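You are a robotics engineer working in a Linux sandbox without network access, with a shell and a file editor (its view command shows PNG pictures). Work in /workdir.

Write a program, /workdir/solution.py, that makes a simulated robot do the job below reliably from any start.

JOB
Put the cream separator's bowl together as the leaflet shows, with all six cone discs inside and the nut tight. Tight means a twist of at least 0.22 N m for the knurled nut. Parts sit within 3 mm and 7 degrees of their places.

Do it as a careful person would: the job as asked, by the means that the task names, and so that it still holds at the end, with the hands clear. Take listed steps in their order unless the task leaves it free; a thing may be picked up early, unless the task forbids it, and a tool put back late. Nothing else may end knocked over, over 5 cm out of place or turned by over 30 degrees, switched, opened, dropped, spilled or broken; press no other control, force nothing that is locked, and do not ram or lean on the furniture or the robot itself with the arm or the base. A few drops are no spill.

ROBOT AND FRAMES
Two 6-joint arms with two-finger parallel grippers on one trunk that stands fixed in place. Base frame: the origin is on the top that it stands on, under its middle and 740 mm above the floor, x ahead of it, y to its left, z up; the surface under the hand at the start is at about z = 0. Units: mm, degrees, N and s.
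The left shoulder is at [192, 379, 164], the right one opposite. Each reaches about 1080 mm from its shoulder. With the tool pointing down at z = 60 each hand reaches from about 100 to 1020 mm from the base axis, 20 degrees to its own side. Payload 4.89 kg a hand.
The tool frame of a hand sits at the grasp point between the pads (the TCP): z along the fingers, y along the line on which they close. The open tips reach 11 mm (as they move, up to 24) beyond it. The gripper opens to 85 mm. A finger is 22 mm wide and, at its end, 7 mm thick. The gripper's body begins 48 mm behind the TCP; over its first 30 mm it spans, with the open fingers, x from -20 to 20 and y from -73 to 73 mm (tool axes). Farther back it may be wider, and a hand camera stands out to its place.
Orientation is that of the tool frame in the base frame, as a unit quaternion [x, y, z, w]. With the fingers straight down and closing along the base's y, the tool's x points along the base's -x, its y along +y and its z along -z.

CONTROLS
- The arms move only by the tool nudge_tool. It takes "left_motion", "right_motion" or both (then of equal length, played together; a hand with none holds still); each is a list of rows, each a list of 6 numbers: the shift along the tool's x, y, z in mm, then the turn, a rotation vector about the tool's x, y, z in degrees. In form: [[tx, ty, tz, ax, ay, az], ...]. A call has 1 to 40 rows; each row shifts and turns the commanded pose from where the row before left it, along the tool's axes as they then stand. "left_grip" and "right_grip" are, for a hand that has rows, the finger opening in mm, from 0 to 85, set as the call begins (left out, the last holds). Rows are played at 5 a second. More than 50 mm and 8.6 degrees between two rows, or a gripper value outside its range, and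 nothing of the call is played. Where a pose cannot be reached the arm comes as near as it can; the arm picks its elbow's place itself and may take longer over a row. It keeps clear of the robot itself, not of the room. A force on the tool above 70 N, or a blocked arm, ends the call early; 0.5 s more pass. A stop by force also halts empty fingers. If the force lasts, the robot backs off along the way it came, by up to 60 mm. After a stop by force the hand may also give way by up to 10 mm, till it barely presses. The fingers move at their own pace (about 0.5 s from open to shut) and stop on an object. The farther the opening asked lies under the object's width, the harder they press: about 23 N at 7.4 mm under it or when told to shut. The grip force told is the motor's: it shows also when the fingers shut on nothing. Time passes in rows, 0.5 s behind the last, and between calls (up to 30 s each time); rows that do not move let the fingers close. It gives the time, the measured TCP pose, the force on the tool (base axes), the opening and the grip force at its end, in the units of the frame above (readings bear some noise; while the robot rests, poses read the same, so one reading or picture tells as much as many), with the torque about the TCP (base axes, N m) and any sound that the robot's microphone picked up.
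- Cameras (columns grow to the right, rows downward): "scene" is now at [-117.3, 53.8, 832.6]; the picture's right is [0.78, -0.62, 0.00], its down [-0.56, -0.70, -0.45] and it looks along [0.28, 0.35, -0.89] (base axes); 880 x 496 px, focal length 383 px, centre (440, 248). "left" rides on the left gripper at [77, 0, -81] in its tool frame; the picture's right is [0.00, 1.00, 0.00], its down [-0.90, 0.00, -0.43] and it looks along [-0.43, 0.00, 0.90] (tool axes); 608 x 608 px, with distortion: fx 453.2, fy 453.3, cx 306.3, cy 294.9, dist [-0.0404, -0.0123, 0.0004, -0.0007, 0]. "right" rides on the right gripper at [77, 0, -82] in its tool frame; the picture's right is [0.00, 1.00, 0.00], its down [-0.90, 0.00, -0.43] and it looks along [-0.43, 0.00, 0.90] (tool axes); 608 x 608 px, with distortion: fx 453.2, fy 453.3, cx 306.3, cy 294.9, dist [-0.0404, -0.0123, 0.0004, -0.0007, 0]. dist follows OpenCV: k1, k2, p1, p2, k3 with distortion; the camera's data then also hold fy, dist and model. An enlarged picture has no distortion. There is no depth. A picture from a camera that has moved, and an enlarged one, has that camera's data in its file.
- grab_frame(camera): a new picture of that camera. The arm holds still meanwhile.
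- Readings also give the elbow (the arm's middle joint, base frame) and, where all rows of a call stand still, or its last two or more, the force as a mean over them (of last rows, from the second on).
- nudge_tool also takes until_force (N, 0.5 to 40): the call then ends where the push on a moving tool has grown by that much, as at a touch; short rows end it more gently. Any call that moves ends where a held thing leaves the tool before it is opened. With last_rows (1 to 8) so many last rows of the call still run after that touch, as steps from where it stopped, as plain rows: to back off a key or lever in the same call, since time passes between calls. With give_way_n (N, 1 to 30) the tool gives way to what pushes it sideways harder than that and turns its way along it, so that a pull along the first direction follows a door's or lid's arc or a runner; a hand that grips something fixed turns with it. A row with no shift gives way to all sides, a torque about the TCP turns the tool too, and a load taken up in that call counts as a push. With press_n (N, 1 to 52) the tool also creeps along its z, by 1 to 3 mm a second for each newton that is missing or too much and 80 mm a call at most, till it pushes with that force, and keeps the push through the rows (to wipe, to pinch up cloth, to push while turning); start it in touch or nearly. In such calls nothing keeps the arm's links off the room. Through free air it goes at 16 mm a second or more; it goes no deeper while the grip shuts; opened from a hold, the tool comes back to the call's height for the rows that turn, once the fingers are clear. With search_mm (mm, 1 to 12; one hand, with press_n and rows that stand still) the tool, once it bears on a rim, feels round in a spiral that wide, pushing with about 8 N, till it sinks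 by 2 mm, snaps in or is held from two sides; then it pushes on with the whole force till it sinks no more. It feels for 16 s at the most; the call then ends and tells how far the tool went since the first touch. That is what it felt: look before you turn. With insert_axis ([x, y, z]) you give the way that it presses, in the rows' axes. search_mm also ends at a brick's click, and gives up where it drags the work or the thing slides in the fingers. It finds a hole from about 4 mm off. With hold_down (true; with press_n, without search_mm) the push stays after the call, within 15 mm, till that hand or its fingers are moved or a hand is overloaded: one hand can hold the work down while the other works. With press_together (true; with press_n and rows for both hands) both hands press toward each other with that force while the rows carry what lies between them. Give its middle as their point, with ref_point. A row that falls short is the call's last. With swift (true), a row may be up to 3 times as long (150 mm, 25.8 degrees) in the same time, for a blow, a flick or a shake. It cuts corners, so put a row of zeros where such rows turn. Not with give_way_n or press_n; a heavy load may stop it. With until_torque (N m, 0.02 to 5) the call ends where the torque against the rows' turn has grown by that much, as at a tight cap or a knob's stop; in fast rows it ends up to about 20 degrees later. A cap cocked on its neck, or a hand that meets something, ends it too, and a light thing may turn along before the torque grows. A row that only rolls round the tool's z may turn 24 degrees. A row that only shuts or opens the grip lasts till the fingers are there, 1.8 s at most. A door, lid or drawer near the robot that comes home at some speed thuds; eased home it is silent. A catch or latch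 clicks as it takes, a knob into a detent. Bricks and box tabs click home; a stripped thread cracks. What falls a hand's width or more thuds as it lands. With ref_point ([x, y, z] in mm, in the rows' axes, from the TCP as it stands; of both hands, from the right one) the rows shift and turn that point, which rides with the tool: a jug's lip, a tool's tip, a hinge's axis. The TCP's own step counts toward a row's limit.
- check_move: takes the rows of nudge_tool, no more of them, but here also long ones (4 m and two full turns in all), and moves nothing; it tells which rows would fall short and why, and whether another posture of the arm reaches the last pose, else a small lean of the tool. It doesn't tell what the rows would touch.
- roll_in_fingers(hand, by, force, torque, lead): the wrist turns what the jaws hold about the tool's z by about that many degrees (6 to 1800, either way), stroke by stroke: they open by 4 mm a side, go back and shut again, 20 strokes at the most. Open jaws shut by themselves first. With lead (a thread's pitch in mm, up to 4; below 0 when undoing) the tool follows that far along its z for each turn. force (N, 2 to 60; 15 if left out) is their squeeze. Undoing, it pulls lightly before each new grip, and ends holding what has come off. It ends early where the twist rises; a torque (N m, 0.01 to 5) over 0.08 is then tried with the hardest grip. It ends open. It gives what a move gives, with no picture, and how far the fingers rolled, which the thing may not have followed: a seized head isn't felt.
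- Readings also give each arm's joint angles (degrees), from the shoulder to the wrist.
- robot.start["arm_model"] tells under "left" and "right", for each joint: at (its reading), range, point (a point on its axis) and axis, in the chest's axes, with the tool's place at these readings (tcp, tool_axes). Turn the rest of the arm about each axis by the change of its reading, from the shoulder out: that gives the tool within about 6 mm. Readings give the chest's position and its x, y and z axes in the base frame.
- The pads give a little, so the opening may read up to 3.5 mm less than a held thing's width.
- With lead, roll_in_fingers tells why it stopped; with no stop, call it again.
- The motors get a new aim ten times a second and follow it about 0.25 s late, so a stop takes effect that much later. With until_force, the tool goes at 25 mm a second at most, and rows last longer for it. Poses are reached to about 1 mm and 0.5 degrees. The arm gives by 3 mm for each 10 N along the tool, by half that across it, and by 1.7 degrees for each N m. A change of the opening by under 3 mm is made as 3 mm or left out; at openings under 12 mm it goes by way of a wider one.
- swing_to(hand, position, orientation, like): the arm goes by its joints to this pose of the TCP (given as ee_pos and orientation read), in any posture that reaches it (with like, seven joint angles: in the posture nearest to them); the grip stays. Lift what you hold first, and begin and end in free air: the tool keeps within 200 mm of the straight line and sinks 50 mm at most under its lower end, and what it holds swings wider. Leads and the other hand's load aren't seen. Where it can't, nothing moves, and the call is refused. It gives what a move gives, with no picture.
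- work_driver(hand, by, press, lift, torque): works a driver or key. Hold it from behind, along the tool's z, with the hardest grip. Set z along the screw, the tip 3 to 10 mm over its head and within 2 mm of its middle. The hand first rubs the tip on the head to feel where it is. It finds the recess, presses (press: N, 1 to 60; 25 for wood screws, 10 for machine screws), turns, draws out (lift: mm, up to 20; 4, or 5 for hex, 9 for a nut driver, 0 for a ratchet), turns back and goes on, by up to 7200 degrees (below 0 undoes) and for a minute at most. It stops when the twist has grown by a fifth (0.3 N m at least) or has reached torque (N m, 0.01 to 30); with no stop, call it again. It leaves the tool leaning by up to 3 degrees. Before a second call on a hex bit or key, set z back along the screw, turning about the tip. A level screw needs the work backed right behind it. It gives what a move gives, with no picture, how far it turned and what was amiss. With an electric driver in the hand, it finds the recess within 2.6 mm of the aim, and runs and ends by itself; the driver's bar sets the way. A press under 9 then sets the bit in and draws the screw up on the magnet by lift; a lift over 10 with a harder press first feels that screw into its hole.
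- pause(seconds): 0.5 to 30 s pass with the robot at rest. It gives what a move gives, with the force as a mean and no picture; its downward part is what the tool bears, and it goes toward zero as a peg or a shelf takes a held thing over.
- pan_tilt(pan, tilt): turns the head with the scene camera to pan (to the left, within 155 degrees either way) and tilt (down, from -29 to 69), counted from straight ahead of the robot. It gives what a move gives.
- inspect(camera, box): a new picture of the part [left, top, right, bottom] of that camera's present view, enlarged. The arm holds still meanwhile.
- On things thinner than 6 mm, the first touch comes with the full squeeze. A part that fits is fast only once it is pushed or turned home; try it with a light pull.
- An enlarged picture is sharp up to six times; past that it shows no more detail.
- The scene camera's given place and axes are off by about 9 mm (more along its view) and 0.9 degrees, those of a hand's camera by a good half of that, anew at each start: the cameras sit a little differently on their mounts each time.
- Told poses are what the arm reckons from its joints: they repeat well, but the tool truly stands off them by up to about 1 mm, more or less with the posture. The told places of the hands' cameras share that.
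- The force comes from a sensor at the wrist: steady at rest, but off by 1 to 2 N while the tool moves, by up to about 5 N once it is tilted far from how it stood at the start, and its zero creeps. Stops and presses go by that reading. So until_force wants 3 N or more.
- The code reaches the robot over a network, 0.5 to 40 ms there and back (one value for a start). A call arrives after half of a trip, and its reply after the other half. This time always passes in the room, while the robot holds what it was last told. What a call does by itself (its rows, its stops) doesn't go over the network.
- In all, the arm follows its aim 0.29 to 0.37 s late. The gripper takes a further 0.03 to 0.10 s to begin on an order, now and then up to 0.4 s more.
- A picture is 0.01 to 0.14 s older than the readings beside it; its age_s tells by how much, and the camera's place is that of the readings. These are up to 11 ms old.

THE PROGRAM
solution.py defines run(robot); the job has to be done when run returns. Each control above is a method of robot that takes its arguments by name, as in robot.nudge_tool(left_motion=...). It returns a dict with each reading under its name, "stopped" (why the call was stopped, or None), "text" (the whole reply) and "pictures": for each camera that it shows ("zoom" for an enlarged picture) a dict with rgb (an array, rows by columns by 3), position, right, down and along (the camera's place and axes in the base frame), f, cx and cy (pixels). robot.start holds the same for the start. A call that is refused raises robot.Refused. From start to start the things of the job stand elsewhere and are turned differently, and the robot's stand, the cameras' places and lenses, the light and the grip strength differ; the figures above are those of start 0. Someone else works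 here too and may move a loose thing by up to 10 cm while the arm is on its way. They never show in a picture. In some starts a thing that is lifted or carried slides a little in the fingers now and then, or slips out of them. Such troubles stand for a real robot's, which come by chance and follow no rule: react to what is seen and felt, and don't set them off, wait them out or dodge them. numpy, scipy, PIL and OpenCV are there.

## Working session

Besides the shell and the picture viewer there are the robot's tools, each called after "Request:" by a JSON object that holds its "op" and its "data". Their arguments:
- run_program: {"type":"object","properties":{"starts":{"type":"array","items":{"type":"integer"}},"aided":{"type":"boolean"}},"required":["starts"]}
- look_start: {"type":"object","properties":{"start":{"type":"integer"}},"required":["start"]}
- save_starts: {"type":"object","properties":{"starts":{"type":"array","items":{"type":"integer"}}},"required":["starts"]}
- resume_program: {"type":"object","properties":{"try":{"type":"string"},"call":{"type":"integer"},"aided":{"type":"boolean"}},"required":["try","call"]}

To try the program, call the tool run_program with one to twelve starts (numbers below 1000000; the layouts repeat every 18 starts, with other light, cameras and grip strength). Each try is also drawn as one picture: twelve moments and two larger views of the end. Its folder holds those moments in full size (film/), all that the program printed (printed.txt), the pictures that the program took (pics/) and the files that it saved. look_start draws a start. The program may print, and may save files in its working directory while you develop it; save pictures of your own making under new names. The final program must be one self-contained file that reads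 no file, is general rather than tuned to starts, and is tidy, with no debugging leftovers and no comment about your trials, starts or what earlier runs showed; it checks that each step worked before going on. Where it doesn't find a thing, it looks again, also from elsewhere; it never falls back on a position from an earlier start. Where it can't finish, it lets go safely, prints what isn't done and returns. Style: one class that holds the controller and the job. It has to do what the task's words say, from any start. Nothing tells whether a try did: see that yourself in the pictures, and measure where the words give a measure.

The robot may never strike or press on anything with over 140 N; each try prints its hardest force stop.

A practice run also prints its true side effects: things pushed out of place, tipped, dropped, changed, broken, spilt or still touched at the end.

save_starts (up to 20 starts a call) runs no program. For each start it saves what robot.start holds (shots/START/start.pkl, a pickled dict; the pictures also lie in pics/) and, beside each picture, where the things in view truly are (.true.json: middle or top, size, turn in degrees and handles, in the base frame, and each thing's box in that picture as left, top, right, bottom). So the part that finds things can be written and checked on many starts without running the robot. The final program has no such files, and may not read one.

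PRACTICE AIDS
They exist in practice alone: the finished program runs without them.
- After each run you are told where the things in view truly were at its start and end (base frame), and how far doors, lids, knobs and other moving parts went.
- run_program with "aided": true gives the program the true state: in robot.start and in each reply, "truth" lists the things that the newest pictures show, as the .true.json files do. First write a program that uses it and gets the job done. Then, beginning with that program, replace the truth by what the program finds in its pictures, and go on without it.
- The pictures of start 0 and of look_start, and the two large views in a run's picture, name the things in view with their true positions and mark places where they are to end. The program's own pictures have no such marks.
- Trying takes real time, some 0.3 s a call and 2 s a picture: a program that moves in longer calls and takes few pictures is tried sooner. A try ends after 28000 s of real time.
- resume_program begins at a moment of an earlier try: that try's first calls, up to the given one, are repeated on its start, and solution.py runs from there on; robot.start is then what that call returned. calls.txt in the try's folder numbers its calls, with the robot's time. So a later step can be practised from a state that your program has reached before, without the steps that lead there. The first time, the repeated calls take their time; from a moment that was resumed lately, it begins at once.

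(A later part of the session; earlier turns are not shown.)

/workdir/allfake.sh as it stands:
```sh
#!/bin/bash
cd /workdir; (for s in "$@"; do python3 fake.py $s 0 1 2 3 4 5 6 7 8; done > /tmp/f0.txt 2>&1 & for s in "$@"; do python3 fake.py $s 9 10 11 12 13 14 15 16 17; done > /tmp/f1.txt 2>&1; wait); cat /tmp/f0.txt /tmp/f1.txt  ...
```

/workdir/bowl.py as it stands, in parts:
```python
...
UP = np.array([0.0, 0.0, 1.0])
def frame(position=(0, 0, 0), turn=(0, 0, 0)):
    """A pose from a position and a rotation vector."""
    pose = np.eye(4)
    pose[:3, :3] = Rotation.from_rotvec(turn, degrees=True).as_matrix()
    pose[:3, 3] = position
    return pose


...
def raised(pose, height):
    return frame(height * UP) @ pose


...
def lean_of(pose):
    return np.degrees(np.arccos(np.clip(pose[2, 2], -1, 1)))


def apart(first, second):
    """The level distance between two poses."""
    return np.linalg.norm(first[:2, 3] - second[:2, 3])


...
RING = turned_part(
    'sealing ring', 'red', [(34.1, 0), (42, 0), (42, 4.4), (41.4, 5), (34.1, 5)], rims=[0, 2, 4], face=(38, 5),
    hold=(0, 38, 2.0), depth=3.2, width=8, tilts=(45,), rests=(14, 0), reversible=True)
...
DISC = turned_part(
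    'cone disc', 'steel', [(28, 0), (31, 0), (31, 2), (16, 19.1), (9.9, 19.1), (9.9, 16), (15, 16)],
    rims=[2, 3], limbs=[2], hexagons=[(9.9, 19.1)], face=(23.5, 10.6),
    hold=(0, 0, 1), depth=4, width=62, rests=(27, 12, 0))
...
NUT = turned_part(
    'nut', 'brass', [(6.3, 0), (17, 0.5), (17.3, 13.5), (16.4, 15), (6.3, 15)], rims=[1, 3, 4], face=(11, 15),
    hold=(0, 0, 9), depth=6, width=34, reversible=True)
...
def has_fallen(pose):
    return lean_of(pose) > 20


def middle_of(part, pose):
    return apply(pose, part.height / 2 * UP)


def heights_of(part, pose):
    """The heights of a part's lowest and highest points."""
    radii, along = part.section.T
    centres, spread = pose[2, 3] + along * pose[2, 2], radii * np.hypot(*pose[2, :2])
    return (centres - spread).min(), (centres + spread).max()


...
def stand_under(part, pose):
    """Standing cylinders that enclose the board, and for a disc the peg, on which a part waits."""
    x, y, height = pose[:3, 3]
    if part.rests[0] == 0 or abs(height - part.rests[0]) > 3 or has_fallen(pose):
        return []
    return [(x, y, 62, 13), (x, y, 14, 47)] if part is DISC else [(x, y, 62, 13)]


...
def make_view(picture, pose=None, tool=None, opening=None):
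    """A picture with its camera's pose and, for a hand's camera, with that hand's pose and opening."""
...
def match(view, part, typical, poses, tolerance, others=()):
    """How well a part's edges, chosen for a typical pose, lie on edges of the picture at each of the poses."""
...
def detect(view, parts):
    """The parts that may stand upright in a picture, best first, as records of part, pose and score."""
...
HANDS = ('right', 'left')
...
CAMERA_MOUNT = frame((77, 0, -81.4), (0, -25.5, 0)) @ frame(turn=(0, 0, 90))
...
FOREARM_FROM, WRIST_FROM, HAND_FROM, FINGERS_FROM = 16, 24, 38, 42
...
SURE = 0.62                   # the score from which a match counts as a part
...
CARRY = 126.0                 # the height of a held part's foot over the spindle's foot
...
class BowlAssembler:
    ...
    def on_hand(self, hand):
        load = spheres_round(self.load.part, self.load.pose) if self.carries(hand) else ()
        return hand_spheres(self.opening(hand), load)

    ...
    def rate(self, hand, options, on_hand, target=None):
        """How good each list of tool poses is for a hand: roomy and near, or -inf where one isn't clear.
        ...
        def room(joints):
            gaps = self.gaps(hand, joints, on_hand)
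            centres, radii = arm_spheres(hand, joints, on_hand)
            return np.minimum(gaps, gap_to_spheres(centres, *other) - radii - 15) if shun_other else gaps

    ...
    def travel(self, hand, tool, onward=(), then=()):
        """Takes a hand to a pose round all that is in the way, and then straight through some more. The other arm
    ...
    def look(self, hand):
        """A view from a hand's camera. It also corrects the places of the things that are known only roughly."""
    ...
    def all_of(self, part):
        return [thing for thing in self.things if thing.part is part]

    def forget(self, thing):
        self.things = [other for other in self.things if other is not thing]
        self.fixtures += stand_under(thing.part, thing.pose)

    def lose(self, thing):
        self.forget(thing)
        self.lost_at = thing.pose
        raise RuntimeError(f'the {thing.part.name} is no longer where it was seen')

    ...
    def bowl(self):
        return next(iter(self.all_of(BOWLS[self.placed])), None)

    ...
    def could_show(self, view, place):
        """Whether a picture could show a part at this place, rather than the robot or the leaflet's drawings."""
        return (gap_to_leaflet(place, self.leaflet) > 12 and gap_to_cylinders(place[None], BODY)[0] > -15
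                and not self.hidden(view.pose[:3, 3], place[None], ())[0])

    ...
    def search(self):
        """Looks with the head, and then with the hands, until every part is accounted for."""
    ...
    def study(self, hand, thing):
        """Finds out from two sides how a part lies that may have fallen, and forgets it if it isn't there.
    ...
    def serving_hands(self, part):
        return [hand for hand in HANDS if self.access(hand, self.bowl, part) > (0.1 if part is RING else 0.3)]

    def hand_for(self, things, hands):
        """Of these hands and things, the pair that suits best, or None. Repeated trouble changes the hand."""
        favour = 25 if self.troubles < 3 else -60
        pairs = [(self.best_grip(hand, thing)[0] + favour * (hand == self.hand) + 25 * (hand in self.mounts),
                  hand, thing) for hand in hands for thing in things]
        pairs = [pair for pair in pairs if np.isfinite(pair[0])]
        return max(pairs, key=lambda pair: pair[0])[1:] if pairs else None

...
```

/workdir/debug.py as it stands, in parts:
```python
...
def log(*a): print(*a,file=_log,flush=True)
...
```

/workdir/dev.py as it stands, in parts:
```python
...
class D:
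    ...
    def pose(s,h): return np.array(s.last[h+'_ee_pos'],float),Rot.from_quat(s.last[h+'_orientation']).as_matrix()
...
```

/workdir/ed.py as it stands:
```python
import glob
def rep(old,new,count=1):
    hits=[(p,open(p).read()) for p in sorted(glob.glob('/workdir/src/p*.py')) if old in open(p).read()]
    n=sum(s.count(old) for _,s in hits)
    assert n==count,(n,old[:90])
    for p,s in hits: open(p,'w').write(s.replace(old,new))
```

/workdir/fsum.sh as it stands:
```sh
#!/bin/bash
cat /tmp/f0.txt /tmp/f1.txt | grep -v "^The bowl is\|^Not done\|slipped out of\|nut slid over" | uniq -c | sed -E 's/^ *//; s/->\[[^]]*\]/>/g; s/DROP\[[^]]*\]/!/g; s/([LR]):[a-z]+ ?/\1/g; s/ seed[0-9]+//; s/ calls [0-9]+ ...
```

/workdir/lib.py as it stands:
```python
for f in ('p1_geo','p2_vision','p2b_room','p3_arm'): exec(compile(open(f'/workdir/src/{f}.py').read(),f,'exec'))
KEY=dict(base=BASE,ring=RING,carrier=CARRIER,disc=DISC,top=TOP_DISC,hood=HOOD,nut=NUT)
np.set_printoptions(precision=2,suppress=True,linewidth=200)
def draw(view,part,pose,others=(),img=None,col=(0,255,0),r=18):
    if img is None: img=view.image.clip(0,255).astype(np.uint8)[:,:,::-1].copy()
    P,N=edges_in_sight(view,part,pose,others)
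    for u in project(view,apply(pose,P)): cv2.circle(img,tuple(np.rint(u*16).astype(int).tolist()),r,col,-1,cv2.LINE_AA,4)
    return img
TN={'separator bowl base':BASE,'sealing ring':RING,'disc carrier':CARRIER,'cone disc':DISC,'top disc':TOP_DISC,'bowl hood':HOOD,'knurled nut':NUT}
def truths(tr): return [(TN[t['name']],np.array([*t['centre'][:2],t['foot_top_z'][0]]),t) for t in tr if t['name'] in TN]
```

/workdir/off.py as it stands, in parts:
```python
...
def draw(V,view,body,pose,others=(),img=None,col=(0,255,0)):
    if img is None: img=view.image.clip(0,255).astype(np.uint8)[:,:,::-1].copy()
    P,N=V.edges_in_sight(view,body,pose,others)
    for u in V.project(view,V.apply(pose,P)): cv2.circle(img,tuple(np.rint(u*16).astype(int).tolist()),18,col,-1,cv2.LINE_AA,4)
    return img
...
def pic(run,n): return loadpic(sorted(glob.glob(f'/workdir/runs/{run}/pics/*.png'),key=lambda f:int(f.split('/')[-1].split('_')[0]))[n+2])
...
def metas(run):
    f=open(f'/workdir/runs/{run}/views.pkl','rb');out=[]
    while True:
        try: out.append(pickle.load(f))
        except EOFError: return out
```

```bash
cd /workdir && grep -n "STEP 4" -A75 runs/034_start293/log.txt | grep -v "      fit" | cut -c1-250 | tail -52; grep -n "MOUNT\|solve" runs/034_start293/log.txt
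```

```text
468-  #186 t507.4 (4) r rows6  [344.8, 382.9, 90.4] [ 61.  57.  43. 100.  90.  37.] F [0.3, -0.6, -0.2] Tz 0.0 w 74.9 0.0  
469-  #187 t510.0 (2) r rows2 {'until_force': 5} [345.0, 382.9, 43.0] [ 62.  58.  46. 105.  90.  37.] F [-0.1, -0.4, 0.0] Tz -0.01 w 74.9 0.1  
470-  #188 t511.2 (2) r rows2  [345.0, 382.9, 43.1] [ 62.  59.  46. 105.  90.  37.] F [-0.2, -0.4, 0.5] Tz 0.0 w 61.6 27.2  
471-  #189 t513.3 (3) r rows7  [345.1, 383.0, 141.6] [61. 56. 38. 93. 90. 37.] F [-0.5, -0.5, -0.5] Tz -0.02 w 61.6 27.4  
472-  #190 t515.6 (4) r rows8  [361.9, 274.4, 142.3] [ 56.  39.  67. 107.  90. -14.] F [-0.4, 0.0, 0.4] Tz -0.01 w 61.6 27.8  
473-  #191 pic57 (1) right 
475-LOAD moved [ 0.2 -0.2 -0. ] [0.4 0.3 0.2] cone disc [362.  274.6 126.2] lean 0.4 yaw 31.0 | err [0.  0.6 0.7] tilt 0 dyaw 0.0
478-BOWL base [342.8 221.2   0. ] lean 0.0 yaw -29.8 | err [ 0.8  1.2 -0.5] tilt 0 
479-   carrier dyaw 0.2
480-  #192 t517.6 (4) r rows4  [343.0, 221.2, 142.2] [ 55.  32.  80. 112.  90. -14.] F [0.3, -0.3, 0.5] Tz -0.02 w 61.6 28.5  
481-  #193 t521.6 (6) r rows2 {'until_force': 5} [342.6, 221.2, 58.7] [ 55.  37.  85. 122.  90. -14.] F [0.0, -0.9, 0.0] Tz -0.01 w 61.6 28.0  
482-  #194 t522.9 (2) r rows2  [342.8, 221.1, 58.0] [ 55.  37.  85. 122.  90. -14.] F [-0.4, -0.9, 0.6] Tz 0.0 w 74.5 0.1  
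483-  #195 t524.4 (1) r rows4  [342.8, 221.3, 190.5] [ 55.  29.  76. 105.  90. -14.] F [0.0, -1.4, 0.1] Tz -0.03 w 74.9 0.0  
484-  #196 t525.4 (1) r rows2  [342.8, 221.3, 190.3] [ 55.  30.  75. 105.  90. -15.] F [0.8, -1.7, -0.1] Tz -0.03 w 74.9 0.0  
485-  #197 pic58 (1) right 
488-BOWL base [342.9 221.3   0. ] lean 0.0 yaw -29.8 | err [ 0.9  1.3 -0.5] tilt 0 
489-   carrier dyaw 0.2
493-SEAT True want 29.8 cone disc [342.9 221.3  30.4] lean 0.0 yaw -29.5 | err [-0.1  1.3  1. ] tilt 0 dyaw 0.5
494-ONBOWL [('separator', 0.0, 0), ('cone disc', 30.0, 0), ('cone disc', 26.0, 0), ('disc carr', 24.0, 0), ('sealing r', 14.0, 0)]
495-STEP 5 cone disc call 197
496-TAKE left cone disc [548.7 452.1  27. ]
497-PLAN left False [[64, -12, 30, 18, 90, 0], [-20, 3, 114, 117, 90, -20], [-20, 4, 116, 120, 90, -20]] 0.1s
498-PLAN right True None 12.2s
499-PLAN right True None 18.7s
500-PLAN right True None 10.1s
501-PLAN right True [[55, 30, 75, 105, 90, -15], [58, -25, 126, 101, 90, 0]] 0.0s
502-  #198 t556.9 (30) r rows17  [111.1, -90.9, 234.0] [ 57. -25. 126. 101.  90.  -0.] F [0.7, 0.2, 0.6] Tz -0.01 w 74.5 0.1  
503-  #199 t563.6 (9) l rows30  [546.8, 447.9, 147.2] [-19.   4. 116. 120.  90. -20.] F [0.5, 0.1, -0.1] Tz 0.03 w 76.8 0.1  
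504-  #200 t564.5 (1) l rows1  [548.8, 451.9, 150.3] [-20.   4. 116. 120.  90. -20.] F [-0.1, -0.2, -0.3] Tz 0.0 w 76.8 0.0  
505-  #201 pic59 (1) left 
510-LOCATE cone disc [549.  449.1   0. ] lean 0.0 yaw -20.4 | err [ -0.   -0.9 -26.5] tilt 0 dyaw -0.4
511-  #202 t567.8 (5) l rows9  [549.2, 448.8, 64.1] [-19.  12. 122. 134.  90. -49.] F [0.2, 0.0, 0.1] Tz 0.01 w 76.8 0.2  
512-  #203 t570.4 (4) l rows2 {'until_force': 5} [549.5, 449.1, 27.3] [-19.  17. 124. 140.  90. -50.] F [-1.2, 0.3, 8.9] Tz 0.0 w 67.5 2.6 row 2 (left hand): TOUCH 
513-TROUBLE the fingers met something 11 mm above their hold on the cone disc | truth [('separator', [342.0, 220.0, 52.0], 0), ('cone disc', [343.0, 220.0, 39.0], 0), ('cone disc', [413.0, 450.0, 36.0], 0), ('cone disc', [481.0, 518.0, 36.0], 0), ('c
514-  #204 t571.5 (1) l rows5  [549.1, 449.0, 117.5] [-19.   7. 118. 126.  90. -50.] F [0.4, -0.3, -0.5] Tz -0.01 w 76.4 0.0 row 3 (left hand): the held thing left the tool 
515-  #205 t572.7 (2) l rows3  [548.8, 448.6, 189.7] [-19.   2. 112. 114.  90. -50.] F [0.3, -0.1, -0.5] Tz 0.01 w 76.4 0.1  
516-STEP 5 cone disc call 205
517-TAKE left cone disc [481.  519.4  27. ]
518-  #206 t575.0 (3) l rows5  [481.2, 519.6, 149.6] [-32.  -4. 124. 120.  90. -92.] F [0.8, 0.1, -0.3] Tz 0.02 w 70.6 0.0  
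519-  #207 pic60 (1) left 
524-LOCATE cone disc [480.4 517.2   0. ] lean 0.0 yaw 6.5 | err [ -0.6  -0.8 -26.5] tilt 0 dyaw -0.5
525-  #208 t579.5 (5) l rows14  [480.6, 517.6, 63.7] [-31.   5. 131. 136.  90. -35.] F [0.6, 0.2, 0.2] Tz 0.04 w 70.6 0.2  
526-  #209 t581.9 (3) l rows2 {'until_force': 5} [481.0, 517.8, 28.3] [-31.  10. 133. 143.  90. -35.] F [0.8, 0.3, 0.4] Tz 0.0 w 64.7 0.1 row 2 (left hand): TOUCH 
527-TROUBLE the fingers met something 12 mm above their hold on the cone disc | truth [('separator', [342.0, 220.0, 52.0], 0), ('cone disc', [343.0, 220.0, 39.0], 0), ('cone disc', [413.0, 450.0, 36.0], 0), ('cone disc', [481.0, 518.0, 36.0], 0), ('c
528-  #210 t583.6 (2) l rows5  [480.8, 516.7, 188.0] [-31.  -7. 120. 114.  90. -35.] F [0.1, 0.5, -1.0] Tz 0.0 w 69.8 0.1  
529-  #211 t584.4 (1) l rows1  [480.9, 518.3, 189.9] [-31.  -7. 120. 113.  90. -35.] F [0.5, 0.3, -1.0] Tz 0.01 w 69.8 0.1  
530-STEP 5 cone disc call 211
531-TAKE left cone disc [480.4 517.2   0. ]
532-  #212 t589.7 (5) l rows20  [480.3, 517.9, 189.3] [ -31.   -7.  120.  113.   90. -155.] F [0.3, 0.0, -0.4] Tz 0.02 w 69.8 0.0  
533-  #213 pic61 (2) left 
534-      any cone disc [480.  517.9   9.8] lean 0 score 0.84
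535-      any cone disc [480.  517.9   9.8] lean 0 score 0.84
65:   solve err 0.26 [342.3 221.3   0. ]
72:   solve err 0.26 [342.2 221.3   0. ]
73:MOUNT [ 4.9 -0.6  8.5] [0.16, -0.49, 0.57]
174:   solve err 0.17 [412.9 449.8   0. ]
181:   solve err 0.18 [412.9 449.8   0. ]
182:MOUNT [  0.4 -11.8  18.7] [0.22, 0.15, -0.19]
```

```bash
cd /workdir && for s in 290 298 301; do echo == $s; grep "^TAKE\|^STUDY\|^PUTDOWN\|^TROUBLE\|EXP" runs/034_start$s/log.txt | grep -v "cone disc \[\|neither" | sed 's/| truth.*//' | cut -c1-150; grep "^NOTE" runs/034_start$s/log.txt | tail -1; done; sed -n 1,60p runs/034_start293/log.txt | grep NOTE | tail -1 | cut -c1-400;  grep -n "NOTE\|CALIB\|LOCATE" runs/034_start293/log.txt | sed -n 8,28p | cut -c1-330
```

```text
== 290
TAKE right sealing ring [346.8 -98.7  14. ]
EXP drop sealing ring 59.88328002682746
TROUBLE the sealing ring slipped out of the fingers 
TAKE right sealing ring [172.6  58.3  14. ]
STUDY sealing ring [165.3  66.2  13.3] lean 18.9 yaw 1.5 | err [1.1 0.8 0.7] tilt 19 
TAKE right disc carrier [344.2  71.1   0. ]
EXP drop disc carrier 25.587105573465116
TROUBLE the disc carrier slipped out of the fingers 
TROUBLE the disc carrier is not on the spindle 
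TAKE right disc carrier [102.5 211.7  33.8]
STUDY disc carrier [100.9 213.6  27.4] lean 112.0 yaw 53.6 | err [0.8 1.7 1.2] tilt 113 dyaw -14.4
TROUBLE the fingers met something 55 mm above their hold on the disc carrier 
TAKE right disc carrier [100.9 213.6  27.4]
STUDY disc carrier [101.2 212.2  27.4] lean 112.0 yaw 53.3 | err [1.  0.2 1.2] tilt 113 dyaw -14.7
PUTDOWN right disc carrier tilt -60
TAKE right disc carrier [108.3 191.6   0. ]
STUDY disc carrier [109.4 194.    0. ] lean 0.0 yaw -156.8 | err [ 0.4  1.  -0.5] tilt 0 dyaw -1.8
TAKE right top disc [168.8 -68.1   0. ]
EXP drop top disc 69.38320195803644
TROUBLE the top disc slipped out of the fingers 
TAKE right top disc [161.   44.5  45.8]
STUDY top disc [161.   52.2  31.4] lean 82.3 yaw 41.2 | err [-0.2  0.9  0.7] tilt 83 
PUTDOWN right top disc tilt 105
TAKE right top disc [107.8 -32.3  28. ]
STUDY top disc [112.5 -24.7  28.5] lean 117.0 yaw 74.4 | err [0.7 0.8 0. ] tilt 117 
PUTDOWN right top disc tilt -75
TAKE right top disc [146.5 -64.7   0. ]
STUDY top disc [151.2 -63.4   0. ] lean 0.0 yaw 0.1 | err [ 0.2  0.6 -0.5] tilt 0 
TAKE right hood [ 327.9 -254.9    0. ]
NOTE base(109,95,0)2.00 nut(231,57,0)0.92 missing []
== 298
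TAKE right sealing ring [ 349.9 -106.9   14. ]
EXP drop sealing ring 12.713297639677815
TROUBLE the sealing ring slipped out of the fingers 
TROUBLE the sealing ring does not lie in its seat 
TAKE right sealing ring [265.9  18.8  48.3]
TROUBLE the sealing ring is no longer where it was seen 
TAKE left sealing ring [287.9 -10.   28.2]
STUDY sealing ring [283.6   4.8  18. ] lean 24.6 yaw 1.7 | err [0.2 0.9 0.3] tilt 25 
TROUBLE the fingers met something 14 mm above their hold on the sealing ring 
TAKE right base [273.   18.9   0. ]
PUTDOWN right base tilt 0
TAKE left sealing ring [283.6   4.8  18. ]
TROUBLE the sealing ring is no longer where it was seen 
TAKE right base [  80.  -120.5    0. ]
PUTDOWN right base tilt -0
TAKE left sealing ring [ 100.3 -133.8   18.8]
TROUBLE the sealing ring is no longer where it was seen 
TAKE right base [220.1 -20.    0. ]
PUTDOWN right base tilt -0
TAKE left sealing ring [203.3 -27.2  17.3]
TROUBLE the sealing ring is no longer where it was seen 
TAKE right sealing ring [343.9  32.8  14. ]
STUDY sealing ring [342.7  32.1  16.8] lean 24.4 yaw -2.0 | err [ 0.8 -0.4 -0.9] tilt 24 
PUTDOWN right sealing ring tilt 15
TAKE left sealing ring [240.4  20.1   0. ]
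STUDY sealing ring [239.7  20.3   0. ] lean 0.0 yaw 1.0 | err [-0.3  0.3 -0.5] tilt 0 
TAKE left disc carrier [ 184.2 -110.6    0. ]
EXP drop disc carrier 35.57955575945982
TROUBLE the disc carrier slipped out of the fingers 
TROUBLE the disc carrier is not on the spindle 
TAKE left disc carrier [439.2 -51.4  56.5]
STUDY disc carrier [452.1 -34.5  27.4] lean 112.0 yaw 91.0 | err [0.2 0.4 1.2] tilt 113 dyaw -23.0
PUTDOWN left disc carrier tilt 90
TAKE left disc carrier [ 443.3 -156.9    0. ]
STUDY disc carrier [ 444.2 -154.5    0. ] lean 0.0 yaw -0.0 | err [ 0.2  0.5 -0.5] tilt 0 dyaw 18.0
TAKE right top disc [139.7  37.2   0. ]
EXP drop top disc 63.19842111196719
TROUBLE the top disc slipped out of the fingers 
TAKE right top disc [280.9  80.6   0. ]
STUDY top disc [270.1  93.2   0. ] lean 0.0 yaw 0.1 | err [ 0.1 -0.8 -0.5] tilt 0 
TAKE right hood [ 370.8 -332.1    0. ]
TAKE right nut [ 281.8 -205.1    0. ]
EXP drop nut 14.101219518739498
TROUBLE the nut slipped out of the fingers 
TROUBLE the nut does not lie in its seat 
TAKE right nut [367.9  42.8 105.8]
TROUBLE the fingers shut on 0 mm, not on the nut 
TAKE left nut [370.9  45.2 100.1]
TROUBLE the nut is no longer where it was seen 
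NOTE base(361,41,0)2.00 nut(251,259,0)0.64 missing []
== 301
TAKE right sealing ring [361.1  -4.4  14. ]
EXP drop sealing ring 39.97788594447216
TROUBLE the sealing ring slipped out of the fingers 
TROUBLE the sealing ring is not on the spindle 
TAKE right sealing ring [217.5 129.6  35.1]
STUDY sealing ring [195.8 146.   34.6] lean 55.4 yaw 15.3 | err [ 0.2 -0.5  1. ] tilt 56 
TAKE right disc carrier [316.8 147.9   0. ]
TROUBLE the fingers shut on 0 mm, not on the disc carrier 
TAKE right disc carrier [316.7 146.7   0. ]
STUDY disc carrier [265.8 175.2   0. ] lean 0.0 yaw 0.1 | err [-0.2  0.2 -0.5] tilt 0 dyaw -29.9
EXP drop disc carrier 18.679773326506805
TROUBLE the disc carrier slipped out of the fingers 
TROUBLE the disc carrier is not on the spindle 
TAKE right disc carrier [127.1 261.7  27.5]
STUDY disc carrier [102.2 277.2  27.4] lean 112.0 yaw 80.8 | err [-0.2 -0.3  1.2] tilt 113 dyaw -9.2
PUTDOWN right disc carrier tilt -75
TAKE right disc carrier [ 88.1 257.    0. ]
STUDY disc carrier [ 88.2 257.9   0. ] lean 0.0 yaw 83.1 | err [ 0.2 -0.1 -0.5] tilt 0 dyaw 3.1
TAKE left top disc [177.4  50.5   0. ]
EXP drop top disc 16.94360893067929
TROUBLE the top disc slipped out of the fingers 
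TROUBLE the top disc is not on the spindle 
TAKE left top disc [289.5  45.3  33.4]
STUDY top disc [268.6  59.   33. ] lean 180.0 yaw 0.1 | err [-0.4 -0.  -0.5] tilt 180 
PUTDOWN left top disc tilt -135
TAKE left top disc [254.7  82.7  27.7]
STUDY top disc [254.9  79.1  28.5] lean 117.0 yaw -135.7 | err [0.3 0.3 0. ] tilt 117 
PUTDOWN left top disc tilt 90
TAKE left top disc [227.7  76.6   0. ]
STUDY top disc [229.3  75.9   0. ] lean 0.0 yaw -43.9 | err [ 0.3 -0.1 -0.5] tilt 0 
TAKE left hood [ 298.7 -202.5    0. ]
TAKE left nut [219.5 -46.2   0. ]
EXP drop nut 51.63758383228347
TROUBLE the nut slipped out of the fingers 
NOTE base(170,163,0)2.00 nut(181,260,0)0.82 missing []
NOTE top(78,289,0)0.95 seal(253,130,14)0.91 nut(194,-22,0)0.91 hood(109,66,0)0.88 cone(423,460,27)0.85 cone(354,392,27)0.83 cone(492,528,27)0.83 cone(421,323,27)0.82 base(338,226,0)0.80 cone(489,391,27)0.80 cone(558,459,27)0.78 disc(160,183,0)0.75 missing []
40:LOCATE base [346.2 219.2   0. ] lean 0.0 yaw 0.0 | err [ 4.2 -0.8 -0.5] tilt 0 
46:LOCATE base [345.4 220.    0. ] lean 0.0 yaw -0.0 | err [ 3.4 -0.  -0.5] tilt 0 
52:LOCATE base [343.4 226.3   0. ] lean 0.0 yaw 0.0 | err [ 1.4  6.3 -0.5] tilt 0 
58:LOCATE base [343.7 224.4   0. ] lean 0.0 yaw 0.0 | err [ 1.7  4.4 -0.5] tilt 0 
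81:LOCATE sealing ring [247.4 121.3  14. ] lean 0.0 yaw 0.0 | err [ 0.4  1.3 -0.5] tilt 0 
99:NOTE base(342,221,0)2.00 top(78,283,-0)1.00 nut(200,-29,0)1.00 hood(112,58,0)1.00 cone(345,384,27)1.00 cone(413,316,27)1.00 disc(162,176,0)1.00 seal(259,219,14)0.96 cone(425,490,0)0.90 cone(492,528,27)0.83 cone(486,388,27)0.81 cone(555,459,27)0.79 missing []
114:CALIBRATE left
125:LOCATE cone disc [414.7 451.3  27. ] lean 0.0 yaw 1.5 | err [1.7 1.3 0.5] tilt 0 dyaw 5.5
132:LOCATE cone disc [415.3 447.7  27. ] lean 0.0 yaw 2.2 | err [ 2.3 -2.3  0.5] tilt 0 dyaw 6.2
139:LOCATE cone disc [414.8 447.6  27. ] lean 0.0 yaw -6.2 | err [ 1.8 -2.4  0.5] tilt 0 dyaw -2.2
146:LOCATE cone disc [415.  452.5  27. ] lean 0.0 yaw -2.4 | err [2.  2.5 0.5] tilt 0 dyaw 1.6
153:LOCATE cone disc [414.7 451.1  27. ] lean 0.0 yaw 2.3 | err [1.7 1.1 0.5] tilt 0 dyaw 6.3
160:LOCATE cone disc [410.5 452.1  27. ] lean 0.0 yaw 4.0 | err [-2.5  2.1  0.5] tilt 0 dyaw 8.0
167:LOCATE cone disc [411.  452.3  27. ] lean 0.0 yaw 1.7 | err [-2.   2.3  0.5] tilt 0 dyaw 5.7
216:LOCATE sealing ring [255.2 220.5   0. ] lean 0.0 yaw 0.0 | err [-0.8  0.5 -0.5] tilt 0 
250:LOCATE disc carrier [162.2 176.4   0. ] lean 0.0 yaw -15.4 | err [-0.8  1.4 -0.5] tilt 0 dyaw 0.6
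295:NOTE base(343,221,0)2.00 cone(413,450,0)2.00 top(78,283,-0)1.00 nut(200,-29,0)1.00 hood(112,58,0)1.00 cone(345,384,27)1.00 cone(413,316,27)1.00 cone(481,380,-0)1.00 cone(549,452,27)1.00 cone(479,518,27)0.92 disc(299,216,43)0.78 missing []
390:LOCATE disc carrier [204.8 238.6   0. ] lean 0.0 yaw -21.3 | err [-0.2  0.6 -0.5] tilt 0 dyaw 0.7
424:LOCATE cone disc [413.1 315.2  27. ] lean 0.0 yaw 18.0 | err [0.1 1.2 0.5] tilt 0 dyaw -0.0
467:LOCATE cone disc [345.  383.2  27. ] lean 0.0 yaw -15.0 | err [0.  1.2 0.5] tilt 0 dyaw -0.0
510:LOCATE cone disc [549.  449.1   0. ] lean 0.0 yaw -20.4 | err [ -0.   -0.9 -26.5] tilt 0 dyaw -0.4
```

```bash
cd /workdir && for s in 290 291 293 303 298; do echo == $s; grep -B3 "TROUBLE the fingers met something .* \(carrier\|ring\)" runs/034_start$s/log.txt | sed 's/| truth.*//' | grep -v "^--\|TROUBLE\|      any" | cut -c1-200 | head -12; done; grep -A3 "MOUNT" runs/034_start303/log.txt | grep MOUNT; grep -A60 "STEP 8" runs/034_start303/log.txt | grep "NOTE\|TAKE\|TROUBLE\|STUDY\|LOCATE" | sed 's/| truth.*//' | cut -c1-250 | head -20
```

```text
== 290
  #89 t211.6 (8) l rows14  [379.5, 216.6, 313.9] [ 12. -19. 110.  92.  90.  -0.] F [0.0, -0.1, 0.3] Tz 0.0 w 85.3 0.1  
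  #90 t220.0 (7) r rows39  [125.6, 179.9, 107.1] [ 52.  22. 127. 170.  41. 114.] F [2.2, 0.0, -1.7] Tz 0.08 w 26.9 0.0  
  #91 t222.1 (3) r rows2 {'until_force': 5} [125.4, 180.6, 78.7] [ 52.  27. 127. 175.  41. 114.] F [1.9, 0.0, -1.4] Tz 0.05 w 26.9 0.1 row 1 (right hand): TOUCH 
== 291
STUDY disc carrier [148.  151.1  27.4] lean 112.0 yaw -111.7 | err [0.2 0.4 1.2] tilt 113 dyaw -12.7
  #117 t269.9 (16) r rows38  [182.6, 168.4, 111.1] [60. 39. 72. 73. 77. 34.] F [4.3, 0.1, 1.3] Tz -0.23 w 26.8 0.1  
  #118 t272.5 (4) r rows2 {'until_force': 5} [182.9, 168.7, 69.0] [60. 41. 74. 78. 78. 34.] F [3.9, 0.8, 0.8] Tz -0.21 w 26.8 0.0 row 2 (right hand): TOUCH 
STUDY disc carrier [122.6 180.1  27.4] lean 112.0 yaw 58.5 | err [ 0.6 -0.1  1.2] tilt 113 dyaw -16.5
  #155 t408.5 (10) l rows25  [150.3, 150.0, 107.3] [ 47.  11. 118.  77.  94.   4.] F [-1.5, -0.3, 0.3] Tz -0.15 w 26.8 0.0  
  #156 t411.1 (3) l rows2 {'until_force': 5} [150.4, 149.5, 66.2] [ 47.  16. 120.  84.  94.   5.] F [-1.4, 0.3, 0.2] Tz -0.12 w 26.8 0.0 row 2 (left hand): TOUCH 
STUDY disc carrier [123.3 180.6  27.4] lean 112.0 yaw 59.6 | err [1.6 0.8 1.2] tilt 113 dyaw -15.4
  #165 t448.6 (10) r rows21  [152.2, 150.1, 108.3] [ 47.  19. 128. 158.  38.  96.] F [1.9, -2.3, 1.4] Tz 0.03 w 26.8 0.2  
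  #166 t451.3 (3) r rows2 {'until_force': 5} [151.7, 150.3, 64.9] [ 47.  26. 129. 166.  39.  96.] F [2.6, -2.4, 1.4] Tz 0.1 w 26.8 0.1 row 2 (right hand): TOUCH 
  #173 t485.9 (12) l rows40  [225.6, 54.1, 150.4] [48. 23. 94. 65. 93.  5.] F [-1.4, -1.0, -0.1] Tz -0.22 w 26.8 0.1  
  #174 t487.6 (2) l rows5  [151.1, 149.8, 108.3] [ 47.  11. 117.  77.  94.   4.] F [-1.4, 0.1, 0.1] Tz -0.12 w 26.8 0.1  
  #175 t490.2 (3) l rows2 {'until_force': 5} [150.8, 150.8, 64.9] [ 47.  16. 120.  84.  94.   5.] F [-2.3, -0.1, -0.1] Tz -0.18 w 26.8 0.1 row 2 (left hand): TOUCH 
== 293
STUDY sealing ring [254.5 221.   -7.2] lean 14.6 yaw 2.3 | err [-1.6  1.6 -7.7] tilt 0 
  #64 t168.0 (12) l rows36  [248.2, 263.9, 63.7] [-14.  -2. 140.  92.  75.  -5.] F [-0.1, 0.1, -0.3] Tz 0.05 w 16.0 0.0  
  #65 t170.4 (3) l rows2 {'until_force': 5} [248.7, 264.4, 27.1] [-14.   4. 143. 100.  75.  -5.] F [0.2, -0.6, 1.2] Tz 0.05 w 16.0 0.1 row 2 (left hand): TOUCH 
STUDY disc carrier [303.2 210.3  43.6] lean 142.4 yaw -120.1 | err [ 0.4  0.4 -0.8] tilt 142 dyaw 1.9
  #111 t293.9 (8) r rows17  [274.0, 201.7, 116.7] [  76.   35.  101.  154.  143. -126.] F [-0.5, -0.2, 1.1] Tz 0.02 w 26.9 0.1  
  #112 t296.3 (3) r rows2 {'until_force': 5} [274.3, 202.4, 79.4] [  76.   39.  102.  159.  143. -126.] F [0.4, 0.2, 0.4] Tz 0.01 w 26.9 0.3 row 2 (right hand): TOUCH 
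  #118 t326.8 (13) r rows40  [97.2, 208.2, 156.3] [ 91.  30.  93. 119. 140. -93.] F [0.3, -0.5, 1.0] Tz 0.06 w 26.9 0.2  
  #119 t329.3 (3) r rows9  [273.2, 203.5, 118.4] [  76.   36.  101.  155.  144. -129.] F [0.1, -0.5, 1.0] Tz 0.06 w 26.9 0.0  
  #120 t331.8 (3) r rows2 {'until_force': 5} [273.1, 203.8, 79.8] [  76.   40.  102.  160.  144. -129.] F [-0.2, -0.5, 0.5] Tz 0.05 w 26.9 0.2 row 2 (right hand): TOUCH 
== 303
STUDY disc carrier [416.3 160.   27.4] lean 112.0 yaw 54.2 | err [-0.4 -0.5  1.2] tilt 113 dyaw -1.8
  #88 t237.3 (11) l rows27  [393.6, 188.0, 113.4] [ -1. -11. 142. 136.  64. -49.] F [0.0, -0.9, 0.7] Tz 0.05 w 26.9 0.1  
  #89 t240.5 (3) l rows2 {'until_force': 5} [393.6, 188.2, 58.3] [ -1.  -2. 147. 150.  64. -49.] F [0.1, -0.8, 0.2] Tz 0.03 w 26.9 0.1 row 2 (left hand): TOUCH 
== 298
STUDY sealing ring [283.6   4.8  18. ] lean 24.6 yaw 1.7 | err [0.2 0.9 0.3] tilt 25 
  #76 t166.2 (10) l rows24  [260.7, -30.0, 96.4] [  59.   10.  129.  156.  109. -158.] F [-0.2, -0.5, 1.0] Tz 0.02 w 16.4 0.1  
  #77 t169.1 (3) l rows2 {'until_force': 5} [260.4, -30.7, 49.4] [  60.   16.  131.  164.  109. -158.] F [0.0, -0.9, 0.4] Tz 0.01 w 16.4 0.0 row 2 (left hand): TOUCH 
MOUNT [ 3.3 -1.5 -4.7] [0.44, 0.03, -0.33]
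MOUNT [ 3.6  3.  12.9] [0.17, 0.69, -0.2]
TROUBLE neither hand can get at the cone disc 
NOTE top(263,-12,0)2.00 base(324,227,0)2.00 nut(124,234,0)1.00 hood(194,296,0)1.00 cone(234,90,30)0.55 missing []
TAKE left cone disc [233.8  90.4  29.9]
TROUBLE the cone disc is no longer where it was seen 
NOTE top(263,-12,0)2.00 base(324,227,0)2.00 nut(124,234,0)1.00 hood(194,296,0)1.00 missing ['cone disc']
NOTE top(263,-12,0)2.00 base(324,227,0)2.00 nut(124,234,0)1.00 hood(194,296,0)1.00 missing ['cone disc']
NOTE top(263,-12,0)2.00 base(324,227,0)2.00 nut(124,234,0)1.00 hood(194,296,0)1.00 missing ['cone disc']
NOTE top(263,-12,0)2.00 base(324,227,0)2.00 nut(124,234,0)1.00 hood(194,296,0)1.00 missing ['cone disc']
NOTE top(263,-12,0)2.00 base(324,227,0)2.00 nut(124,234,0)1.00 hood(194,296,0)1.00 missing ['cone disc']
NOTE top(263,-12,0)2.00 base(324,227,0)2.00 nut(124,234,0)1.00 hood(194,296,0)1.00 missing ['cone disc']
NOTE top(263,-12,0)2.00 base(324,227,0)2.00 nut(124,234,0)1.00 hood(194,296,0)1.00 missing ['cone disc']
NOTE top(263,-12,0)2.00 base(324,227,0)2.00 nut(124,234,0)1.00 hood(194,296,0)1.00 cone(-10,-197,44)0.58 missing []
TAKE right cone disc [  -9.7 -196.6   43.9]
TROUBLE the cone disc is no longer where it was seen 
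NOTE top(263,-12,0)2.00 base(324,227,0)2.00 nut(124,234,0)1.00 hood(194,296,0)1.00 missing ['cone disc']
NOTE top(263,-12,0)2.00 base(324,227,0)2.00 nut(124,234,0)1.00 hood(194,296,0)1.00 cone(-65,3,53)0.65 missing []
TROUBLE neither hand can get at the cone disc 
NOTE top(263,-12,0)2.00 base(324,227,0)2.00 nut(124,234,0)1.00 hood(194,296,0)1.00 missing ['cone disc']
NOTE top(263,-12,0)2.00 base(324,227,0)2.00 nut(124,234,0)1.00 hood(194,296,0)1.00 cone(415,439,27)0.86 missing []
TAKE left cone disc [415.2 438.9  27. ]
```

```bash
cd /workdir && sed -n 92,99p runs/034_start293/log.txt | cut -c1-200; cat > /tmp/t.py <<'EOF'
import sys; sys.path.insert(0,'/workdir')
from lib import *
import off,re
run='034_start293';M={x['n']:x for x in off.metas(run)}
n=[int(re.search(r' pic(\d+) ',l)[1]) for l in open(f'/workdir/runs/{run}/log.txt').readlines()[:99] if ' pic' in l][-1]
x=M[n];v=make_view(off.pic(run,n),x['pose'],x['tool'],x['opening']);img=None
for f in detect(v,[DISC]):
    print(f.pose[:3,3],round(f.score,2))
    if f.score>.62: img=draw(v,DISC,f.pose,img=img,col={27:(0,255,0),12:(255,0,0),0:(0,0,255)}[round(f.pose[2,3])],r=10)
cv2.imwrite('/tmp/a.png',img)
EOF
python3 /tmp/t.py; grep "NOTE" runs/034_start303/log.txt | cut -c1-330 | sed -n 4,12p
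```

```text
  #35 t66.9 (1) r rows2  [252.2, 192.5, 149.3] [  76.   28.   99.  136.  134. -103.] F [0.3, 0.5, 0.5] Tz -0.06 w 0.0 21.5  
TROUBLE the sealing ring slipped out of the fingers | truth [('separator', [342.0, 220.0, 52.0], 0), ('cone disc', [345.0, 382.0, 36.0], 0), ('cone disc', [413.0, 450.0, 36.0], 0), ('cone disc', [481.
  #36 t68.2 (2) r rows2  [252.2, 192.5, 149.3] [  76.   28.   99.  136.  134. -103.] F [0.4, 0.5, 0.5] Tz -0.05 w 12.1 0.1  
  #37 t69.2 (1) r rows2  [252.5, 192.3, 189.5] [  76.   25.   96.  131.  134. -103.] F [-0.2, 0.7, 0.3] Tz -0.08 w 12.1 0.0  
STEP 1 sealing ring call 37
  #38 t72.8 (5) r rows11  [311.8, 156.0, 361.4] [  54.   17.   68.   85.   90. -102.] F [-0.6, -0.3, 0.5] Tz -0.03 w 12.1 0.1  
  #39 pic15 (2) right 
NOTE base(342,221,0)2.00 top(78,283,-0)1.00 nut(200,-29,0)1.00 hood(112,58,0)1.00 cone(345,384,27)1.00 cone(413,316,27)1.00 disc(162,176,0)1.00 seal(259,219,14)0.96 cone(425,490,0)0.90 cone(492,528,27
[344.67 383.93  27.  ] 0.84
[412.65 315.94  27.  ] 0.79
[343.57 393.48  12.  ] 0.76
[344.14 401.55   0.  ] 0.71
[414.53 323.87  12.  ] 0.7
[413.45 327.76   0.  ] 0.59
[262.12 217.58  27.  ] 0.52
[355.78 225.46  27.  ] 0.43
[142.36  48.45  27.  ] 0.42
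[77.17 55.24 12.  ] 0.42
[257.82 222.4   12.  ] 0.42
[201.83 -27.61   0.  ] 0.39
[89.12 56.44 27.  ] 0.37
[213.39 -17.43  27.  ] 0.36
[250.59 220.74   0.  ] 0.36
[207.04 -23.04  12.  ] 0.35
[355.68 230.33  12.  ] 0.34
[356.12 233.17   0.  ] 0.33
[70.59 48.56  0.  ] 0.33
[115.03  76.17   0.  ] 0.3
[122.89  76.71  12.  ] 0.3
NOTE top(265,-23,0)0.96 seal(249,109,14)0.91 nut(124,223,0)0.85 base(326,216,0)0.82 cone(483,507,27)0.81 cone(415,439,27)0.81 cone(347,371,27)0.80 cone(415,303,27)0.79 cone(483,371,27)0.78 disc(469,201,0)0.77 cone(564,447,12)0.71 missing ['hood']
NOTE top(265,-23,0)0.96 nut(129,237,0)0.90 seal(256,121,14)0.89 hood(200,301,0)0.89 cone(428,458,27)0.89 base(335,229,0)0.87 cone(357,388,27)0.84 cone(483,507,27)0.81 cone(426,318,27)0.79 cone(483,371,27)0.78 disc(469,201,0)0.77 cone(564,447,12)0.71 missing []
NOTE top(263,-12,0)2.00 nut(124,234,0)1.00 hood(193,300,0)0.92 cone(428,458,27)0.89 base(335,229,0)0.87 cone(357,388,27)0.84 cone(407,305,27)0.82 cone(483,507,27)0.81 cone(475,372,27)0.79 disc(469,201,0)0.77 cone(564,447,12)0.71 missing ['sealing ring']
NOTE top(263,-12,0)2.00 nut(124,234,0)1.00 hood(194,296,0)1.00 base(324,226,0)1.00 cone(414,313,27)1.00 cone(497,396,12)1.00 cone(428,458,27)0.89 seal(244,202,0)0.87 cone(357,388,27)0.84 cone(483,507,27)0.81 disc(469,201,0)0.77 cone(564,447,12)0.71 missing []
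NOTE top(263,-12,0)2.00 nut(124,234,0)1.00 hood(194,296,0)1.00 base(324,226,0)1.00 cone(414,313,27)1.00 cone(497,396,12)1.00 cone(428,458,27)0.89 cone(357,388,27)0.84 cone(483,507,27)0.81 disc(469,201,0)0.77 cone(564,447,12)0.71 seal(243,190,4)0.59 missing []
NOTE top(263,-12,0)2.00 base(324,226,0)2.00 nut(124,234,0)1.00 hood(194,296,0)1.00 cone(414,313,27)1.00 cone(497,396,12)1.00 cone(425,487,0)1.00 cone(357,388,27)0.84 cone(483,507,27)0.81 cone(564,447,12)0.71 disc(416,151,28)0.70 missing []
NOTE top(263,-12,0)2.00 base(324,227,0)2.00 nut(124,234,0)1.00 hood(194,296,0)1.00 cone(414,313,27)1.00 cone(497,396,12)1.00 cone(425,487,0)1.00 cone(355,391,27)0.83 cone(491,518,27)0.80 disc(270,155,29)0.80 cone(564,447,12)0.71 missing []
NOTE top(263,-12,0)2.00 base(324,227,0)2.00 nut(124,234,0)1.00 hood(194,296,0)1.00 cone(234,90,30)0.55 missing []
NOTE top(263,-12,0)2.00 base(324,227,0)2.00 nut(124,234,0)1.00 hood(194,296,0)1.00 missing ['cone disc']
```

View /tmp/a.png

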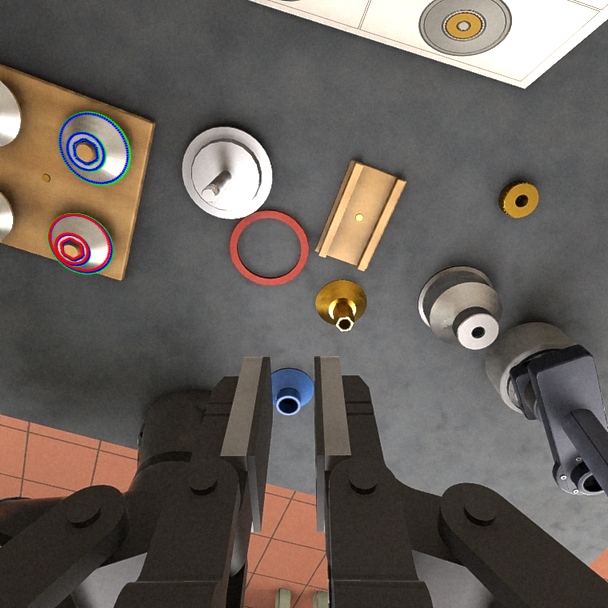

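```bash
cd /workdir && cat > /tmp/e3.py <<'EOF'
import sys; sys.path.insert(0,'/workdir')
from ed import rep
# A
rep('''        """Finds how a hand's camera really sits, from six views of one part."""
        standing = [thing for thing in self.things if heights_of(thing.part, thing.pose)[1] < thing.part.height + 1
                    and lean_of(thing.pose) < 1 and thing.part is not NUT]
''','''        """Finds how a hand's camera really sits, from six views of one of the larger parts on the bare bench."""
        standing = [thing for thing in self.things if thing.part.height > 30 and lean_of(thing.pose) < 1
                    and abs(thing.pose[2, 3]) < 1]
''')
rep('''        if error > 0.7:
''','''        if error > 0.7 or np.linalg.norm(mount[:3, 3] - CAMERA_MOUNT[:3, 3]) > 21:
''')
rep('''        targets = [(thing, yaw) for thing in things for yaw in range(0, 360, 30)]
''','''        targets = [(thing, yaw) for thing in things or [self.bowl] for yaw in range(0, 360, 30)]
''')
# B
rep("doubt = 0.0 if height == part.rests[0] else 0.06","doubt = 0.0 if height == part.rests[0] else 0.15")
rep('''        """A view from a hand's camera. It also corrects the places of the things that are known only roughly."""
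''','''        """A view from a hand's camera. It also corrects the places of the things that are known only roughly, though
        it doesn't tell well enough from afar that one has left its stand."""
''')
rep('''                if found.part is thing.part and found.score > SURE and apart(found.pose, thing.pose) < 45:
''','''                if (found.part is thing.part and found.score > SURE and apart(found.pose, thing.pose) < 45
                        and found.pose[2, 3] > min(thing.pose[2, 3], thing.part.rests[0]) - 1):
''')
# C
rep("    if part.rests[0] == 0 or abs(height - part.rests[0]) > 3 or has_fallen(pose):","    if part.rests[0] == 0 or abs(height - part.rests[0]) > 3 or lean_of(pose) > 6:")
rep('''        self.things = [other for other in self.things if other is not thing]
        self.fixtures += stand_under(thing.part, thing.pose)
''','''        """Strikes a thing from the list; its stand stays. The ring has only the stand from which it first goes."""
        self.things = [other for other in self.things if other is not thing]
        if thing.part is not RING or not self.fixtures:
            self.fixtures += stand_under(thing.part, thing.pose)
''')
# D
rep('''        it, and after trouble they may feel their way closer to what is around it."""
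''','''        it, and after trouble they may feel their way closer to what is around it, the more so where that is low."""
''')
rep('''            parts[:, FOREARM_FROM:] += 16
''','''            others[others[:, 3] < 15, 2] -= 3 * self.troubles
            parts[:, FOREARM_FROM:] += 16
''')
# E
rep('''        options = np.array([[grasp @ frame(-max(100, (grasp[2, 3] - 150) / min(grasp[2, 2], -0.4)) * UP),
                             raised(grasp, top + 28 - tip), grasp, raised(grasp, CARRY - low)]
''','''        slant = frame(-25 * UP * (has_fallen(pose) and part is not RING))   # keeps the fingers off a raised rim
        options = np.array([[grasp @ frame(-max(100, (grasp[2, 3] - 150) / min(grasp[2, 2], -0.4)) * UP),
                             raised(grasp, top + 28 - tip) @ slant, grasp, raised(grasp, CARRY - low)]
''')
# F
rep('''        """Moves the bowl if no hand gets this part to its spindle."""
        choice = not self.serving_hands(part) and self.hand_for([self.bowl], HANDS)
        if choice and self.bowl_moves < 4:
''','''        """Moves the bowl if no hand gets this part to its spindle, unless it is the part itself that is in the way."""
        if self.serving_hands(part) or any(apart(thing.pose, self.bowl.pose) < 80 for thing in self.all_of(part)):
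            return
        choice = self.hand_for([self.bowl], HANDS)
        if choice and self.bowl_moves < 4:
''')
# G
rep('''        self.forget(thing)
        self.lost_at = thing.pose
''','''        self.forget(thing)
        self.lost_at = thing.pose
        if thing.score < 1:
            self.mirages.append(thing)
''')
rep('''        self.nut_foot = None    # the nut's height on the thread
''','''        self.mirages = []       # things that were seen from afar and then not from near by
        self.nut_foot = None    # the nut's height on the thread
''')
rep('''        found = [thing for thing in found if thing.score > least and self.could_show(view, thing.pose[:3, 3])]
''','''        for thing in found:
            thing.score -= 0.12 * any(other.part is thing.part and apart(other.pose, thing.pose) < 35
                                      for other in self.mirages)
        found = [thing for thing in found if thing.score > least and self.could_show(view, thing.pose[:3, 3])]
''')
rep('''    def look_at(self, hand, pose, new_side=False):
        """A hand's view from right above a place. For a new side, the tool is turned if there is room for that."""
''','''    def way_to_look(self, hand, pose, new_side=False):
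        """The tool's pose to look from right above a place, or None. For a new side it is turned, if there is room."""
''')
rep('''        ratings = self.rate(hand, options, self.on_hand(hand)) - 15 * (tilts < 0) - 3 * new_side * (60 - abs(turns)).clip(0)
        if not np.isfinite(ratings.max()):
            raise RuntimeError(f'the {hand} hand has no room to look')
        self.travel(hand, *options[ratings.argmax()])
        return self.look(hand)
''','''        ratings = self.rate(hand, options, self.on_hand(hand))
        ratings -= 15 * (tilts < 0) + 3 * new_side * (60 - abs(turns)).clip(0)
        return options[ratings.argmax()][0] if np.isfinite(ratings.max()) else None

    def look_at(self, hand, pose, new_side=False):
        tool = self.way_to_look(hand, pose, new_side)
        if tool is None:
            raise RuntimeError(f'the {hand} hand has no room to look')
        self.travel(hand, tool)
        return self.look(hand)
''')
rep('''                if choice is None:
                    for thing in things:
                        self.forget(thing)
                    raise RuntimeError(f'neither hand can get at the {part.name}')
''','''                if choice is None:
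                    self.look_closer(min(things, key=lambda thing: thing.score))
                    raise RuntimeError(f'neither hand can get at the {part.name}')
''')
rep('''    def best_tour(self, hand, things):
''','''    def look_closer(self, thing):
        """Studies a thing with a hand that has room to look at it; without one, the thing is looked for anew."""
        hands = [hand for hand in HANDS if self.way_to_look(hand, frame(middle_of(thing.part, thing.pose))) is not None]
        if not hands:
            self.lose(thing)
        self.study(max(hands, key=lambda hand: hand in self.mounts), thing)

    def best_tour(self, hand, things):
''')
EOF
python3 /tmp/e3.py; grep -h "^MOUNT" runs/0[23]*/log.txt | python3 -c "
import sys,re,numpy as np
v=np.array([[float(x) for x in re.match(r'MOUNT \[(.*?)\]',l)[1].split()] for l in sys.stdin]);n=np.linalg.norm(v,axis=1);print(len(v),v.mean(0),v.std(0),np.sort(n)[-8:])"; time DROP=1 ./allfake.sh 2 > /dev/null; ./fsum.sh
```

```text
102 [0.30098039 0.10980392 0.54803922] [3.36159087 3.3497003  6.85788126] [14.02283851 14.15273825 14.15521105 14.43086969 15.37985696 15.5183762
 19.53995906 22.11537926]
Still running in the background as job /tmp/bash_jobs.1000/e408ec352e79 (pid 12374).
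```

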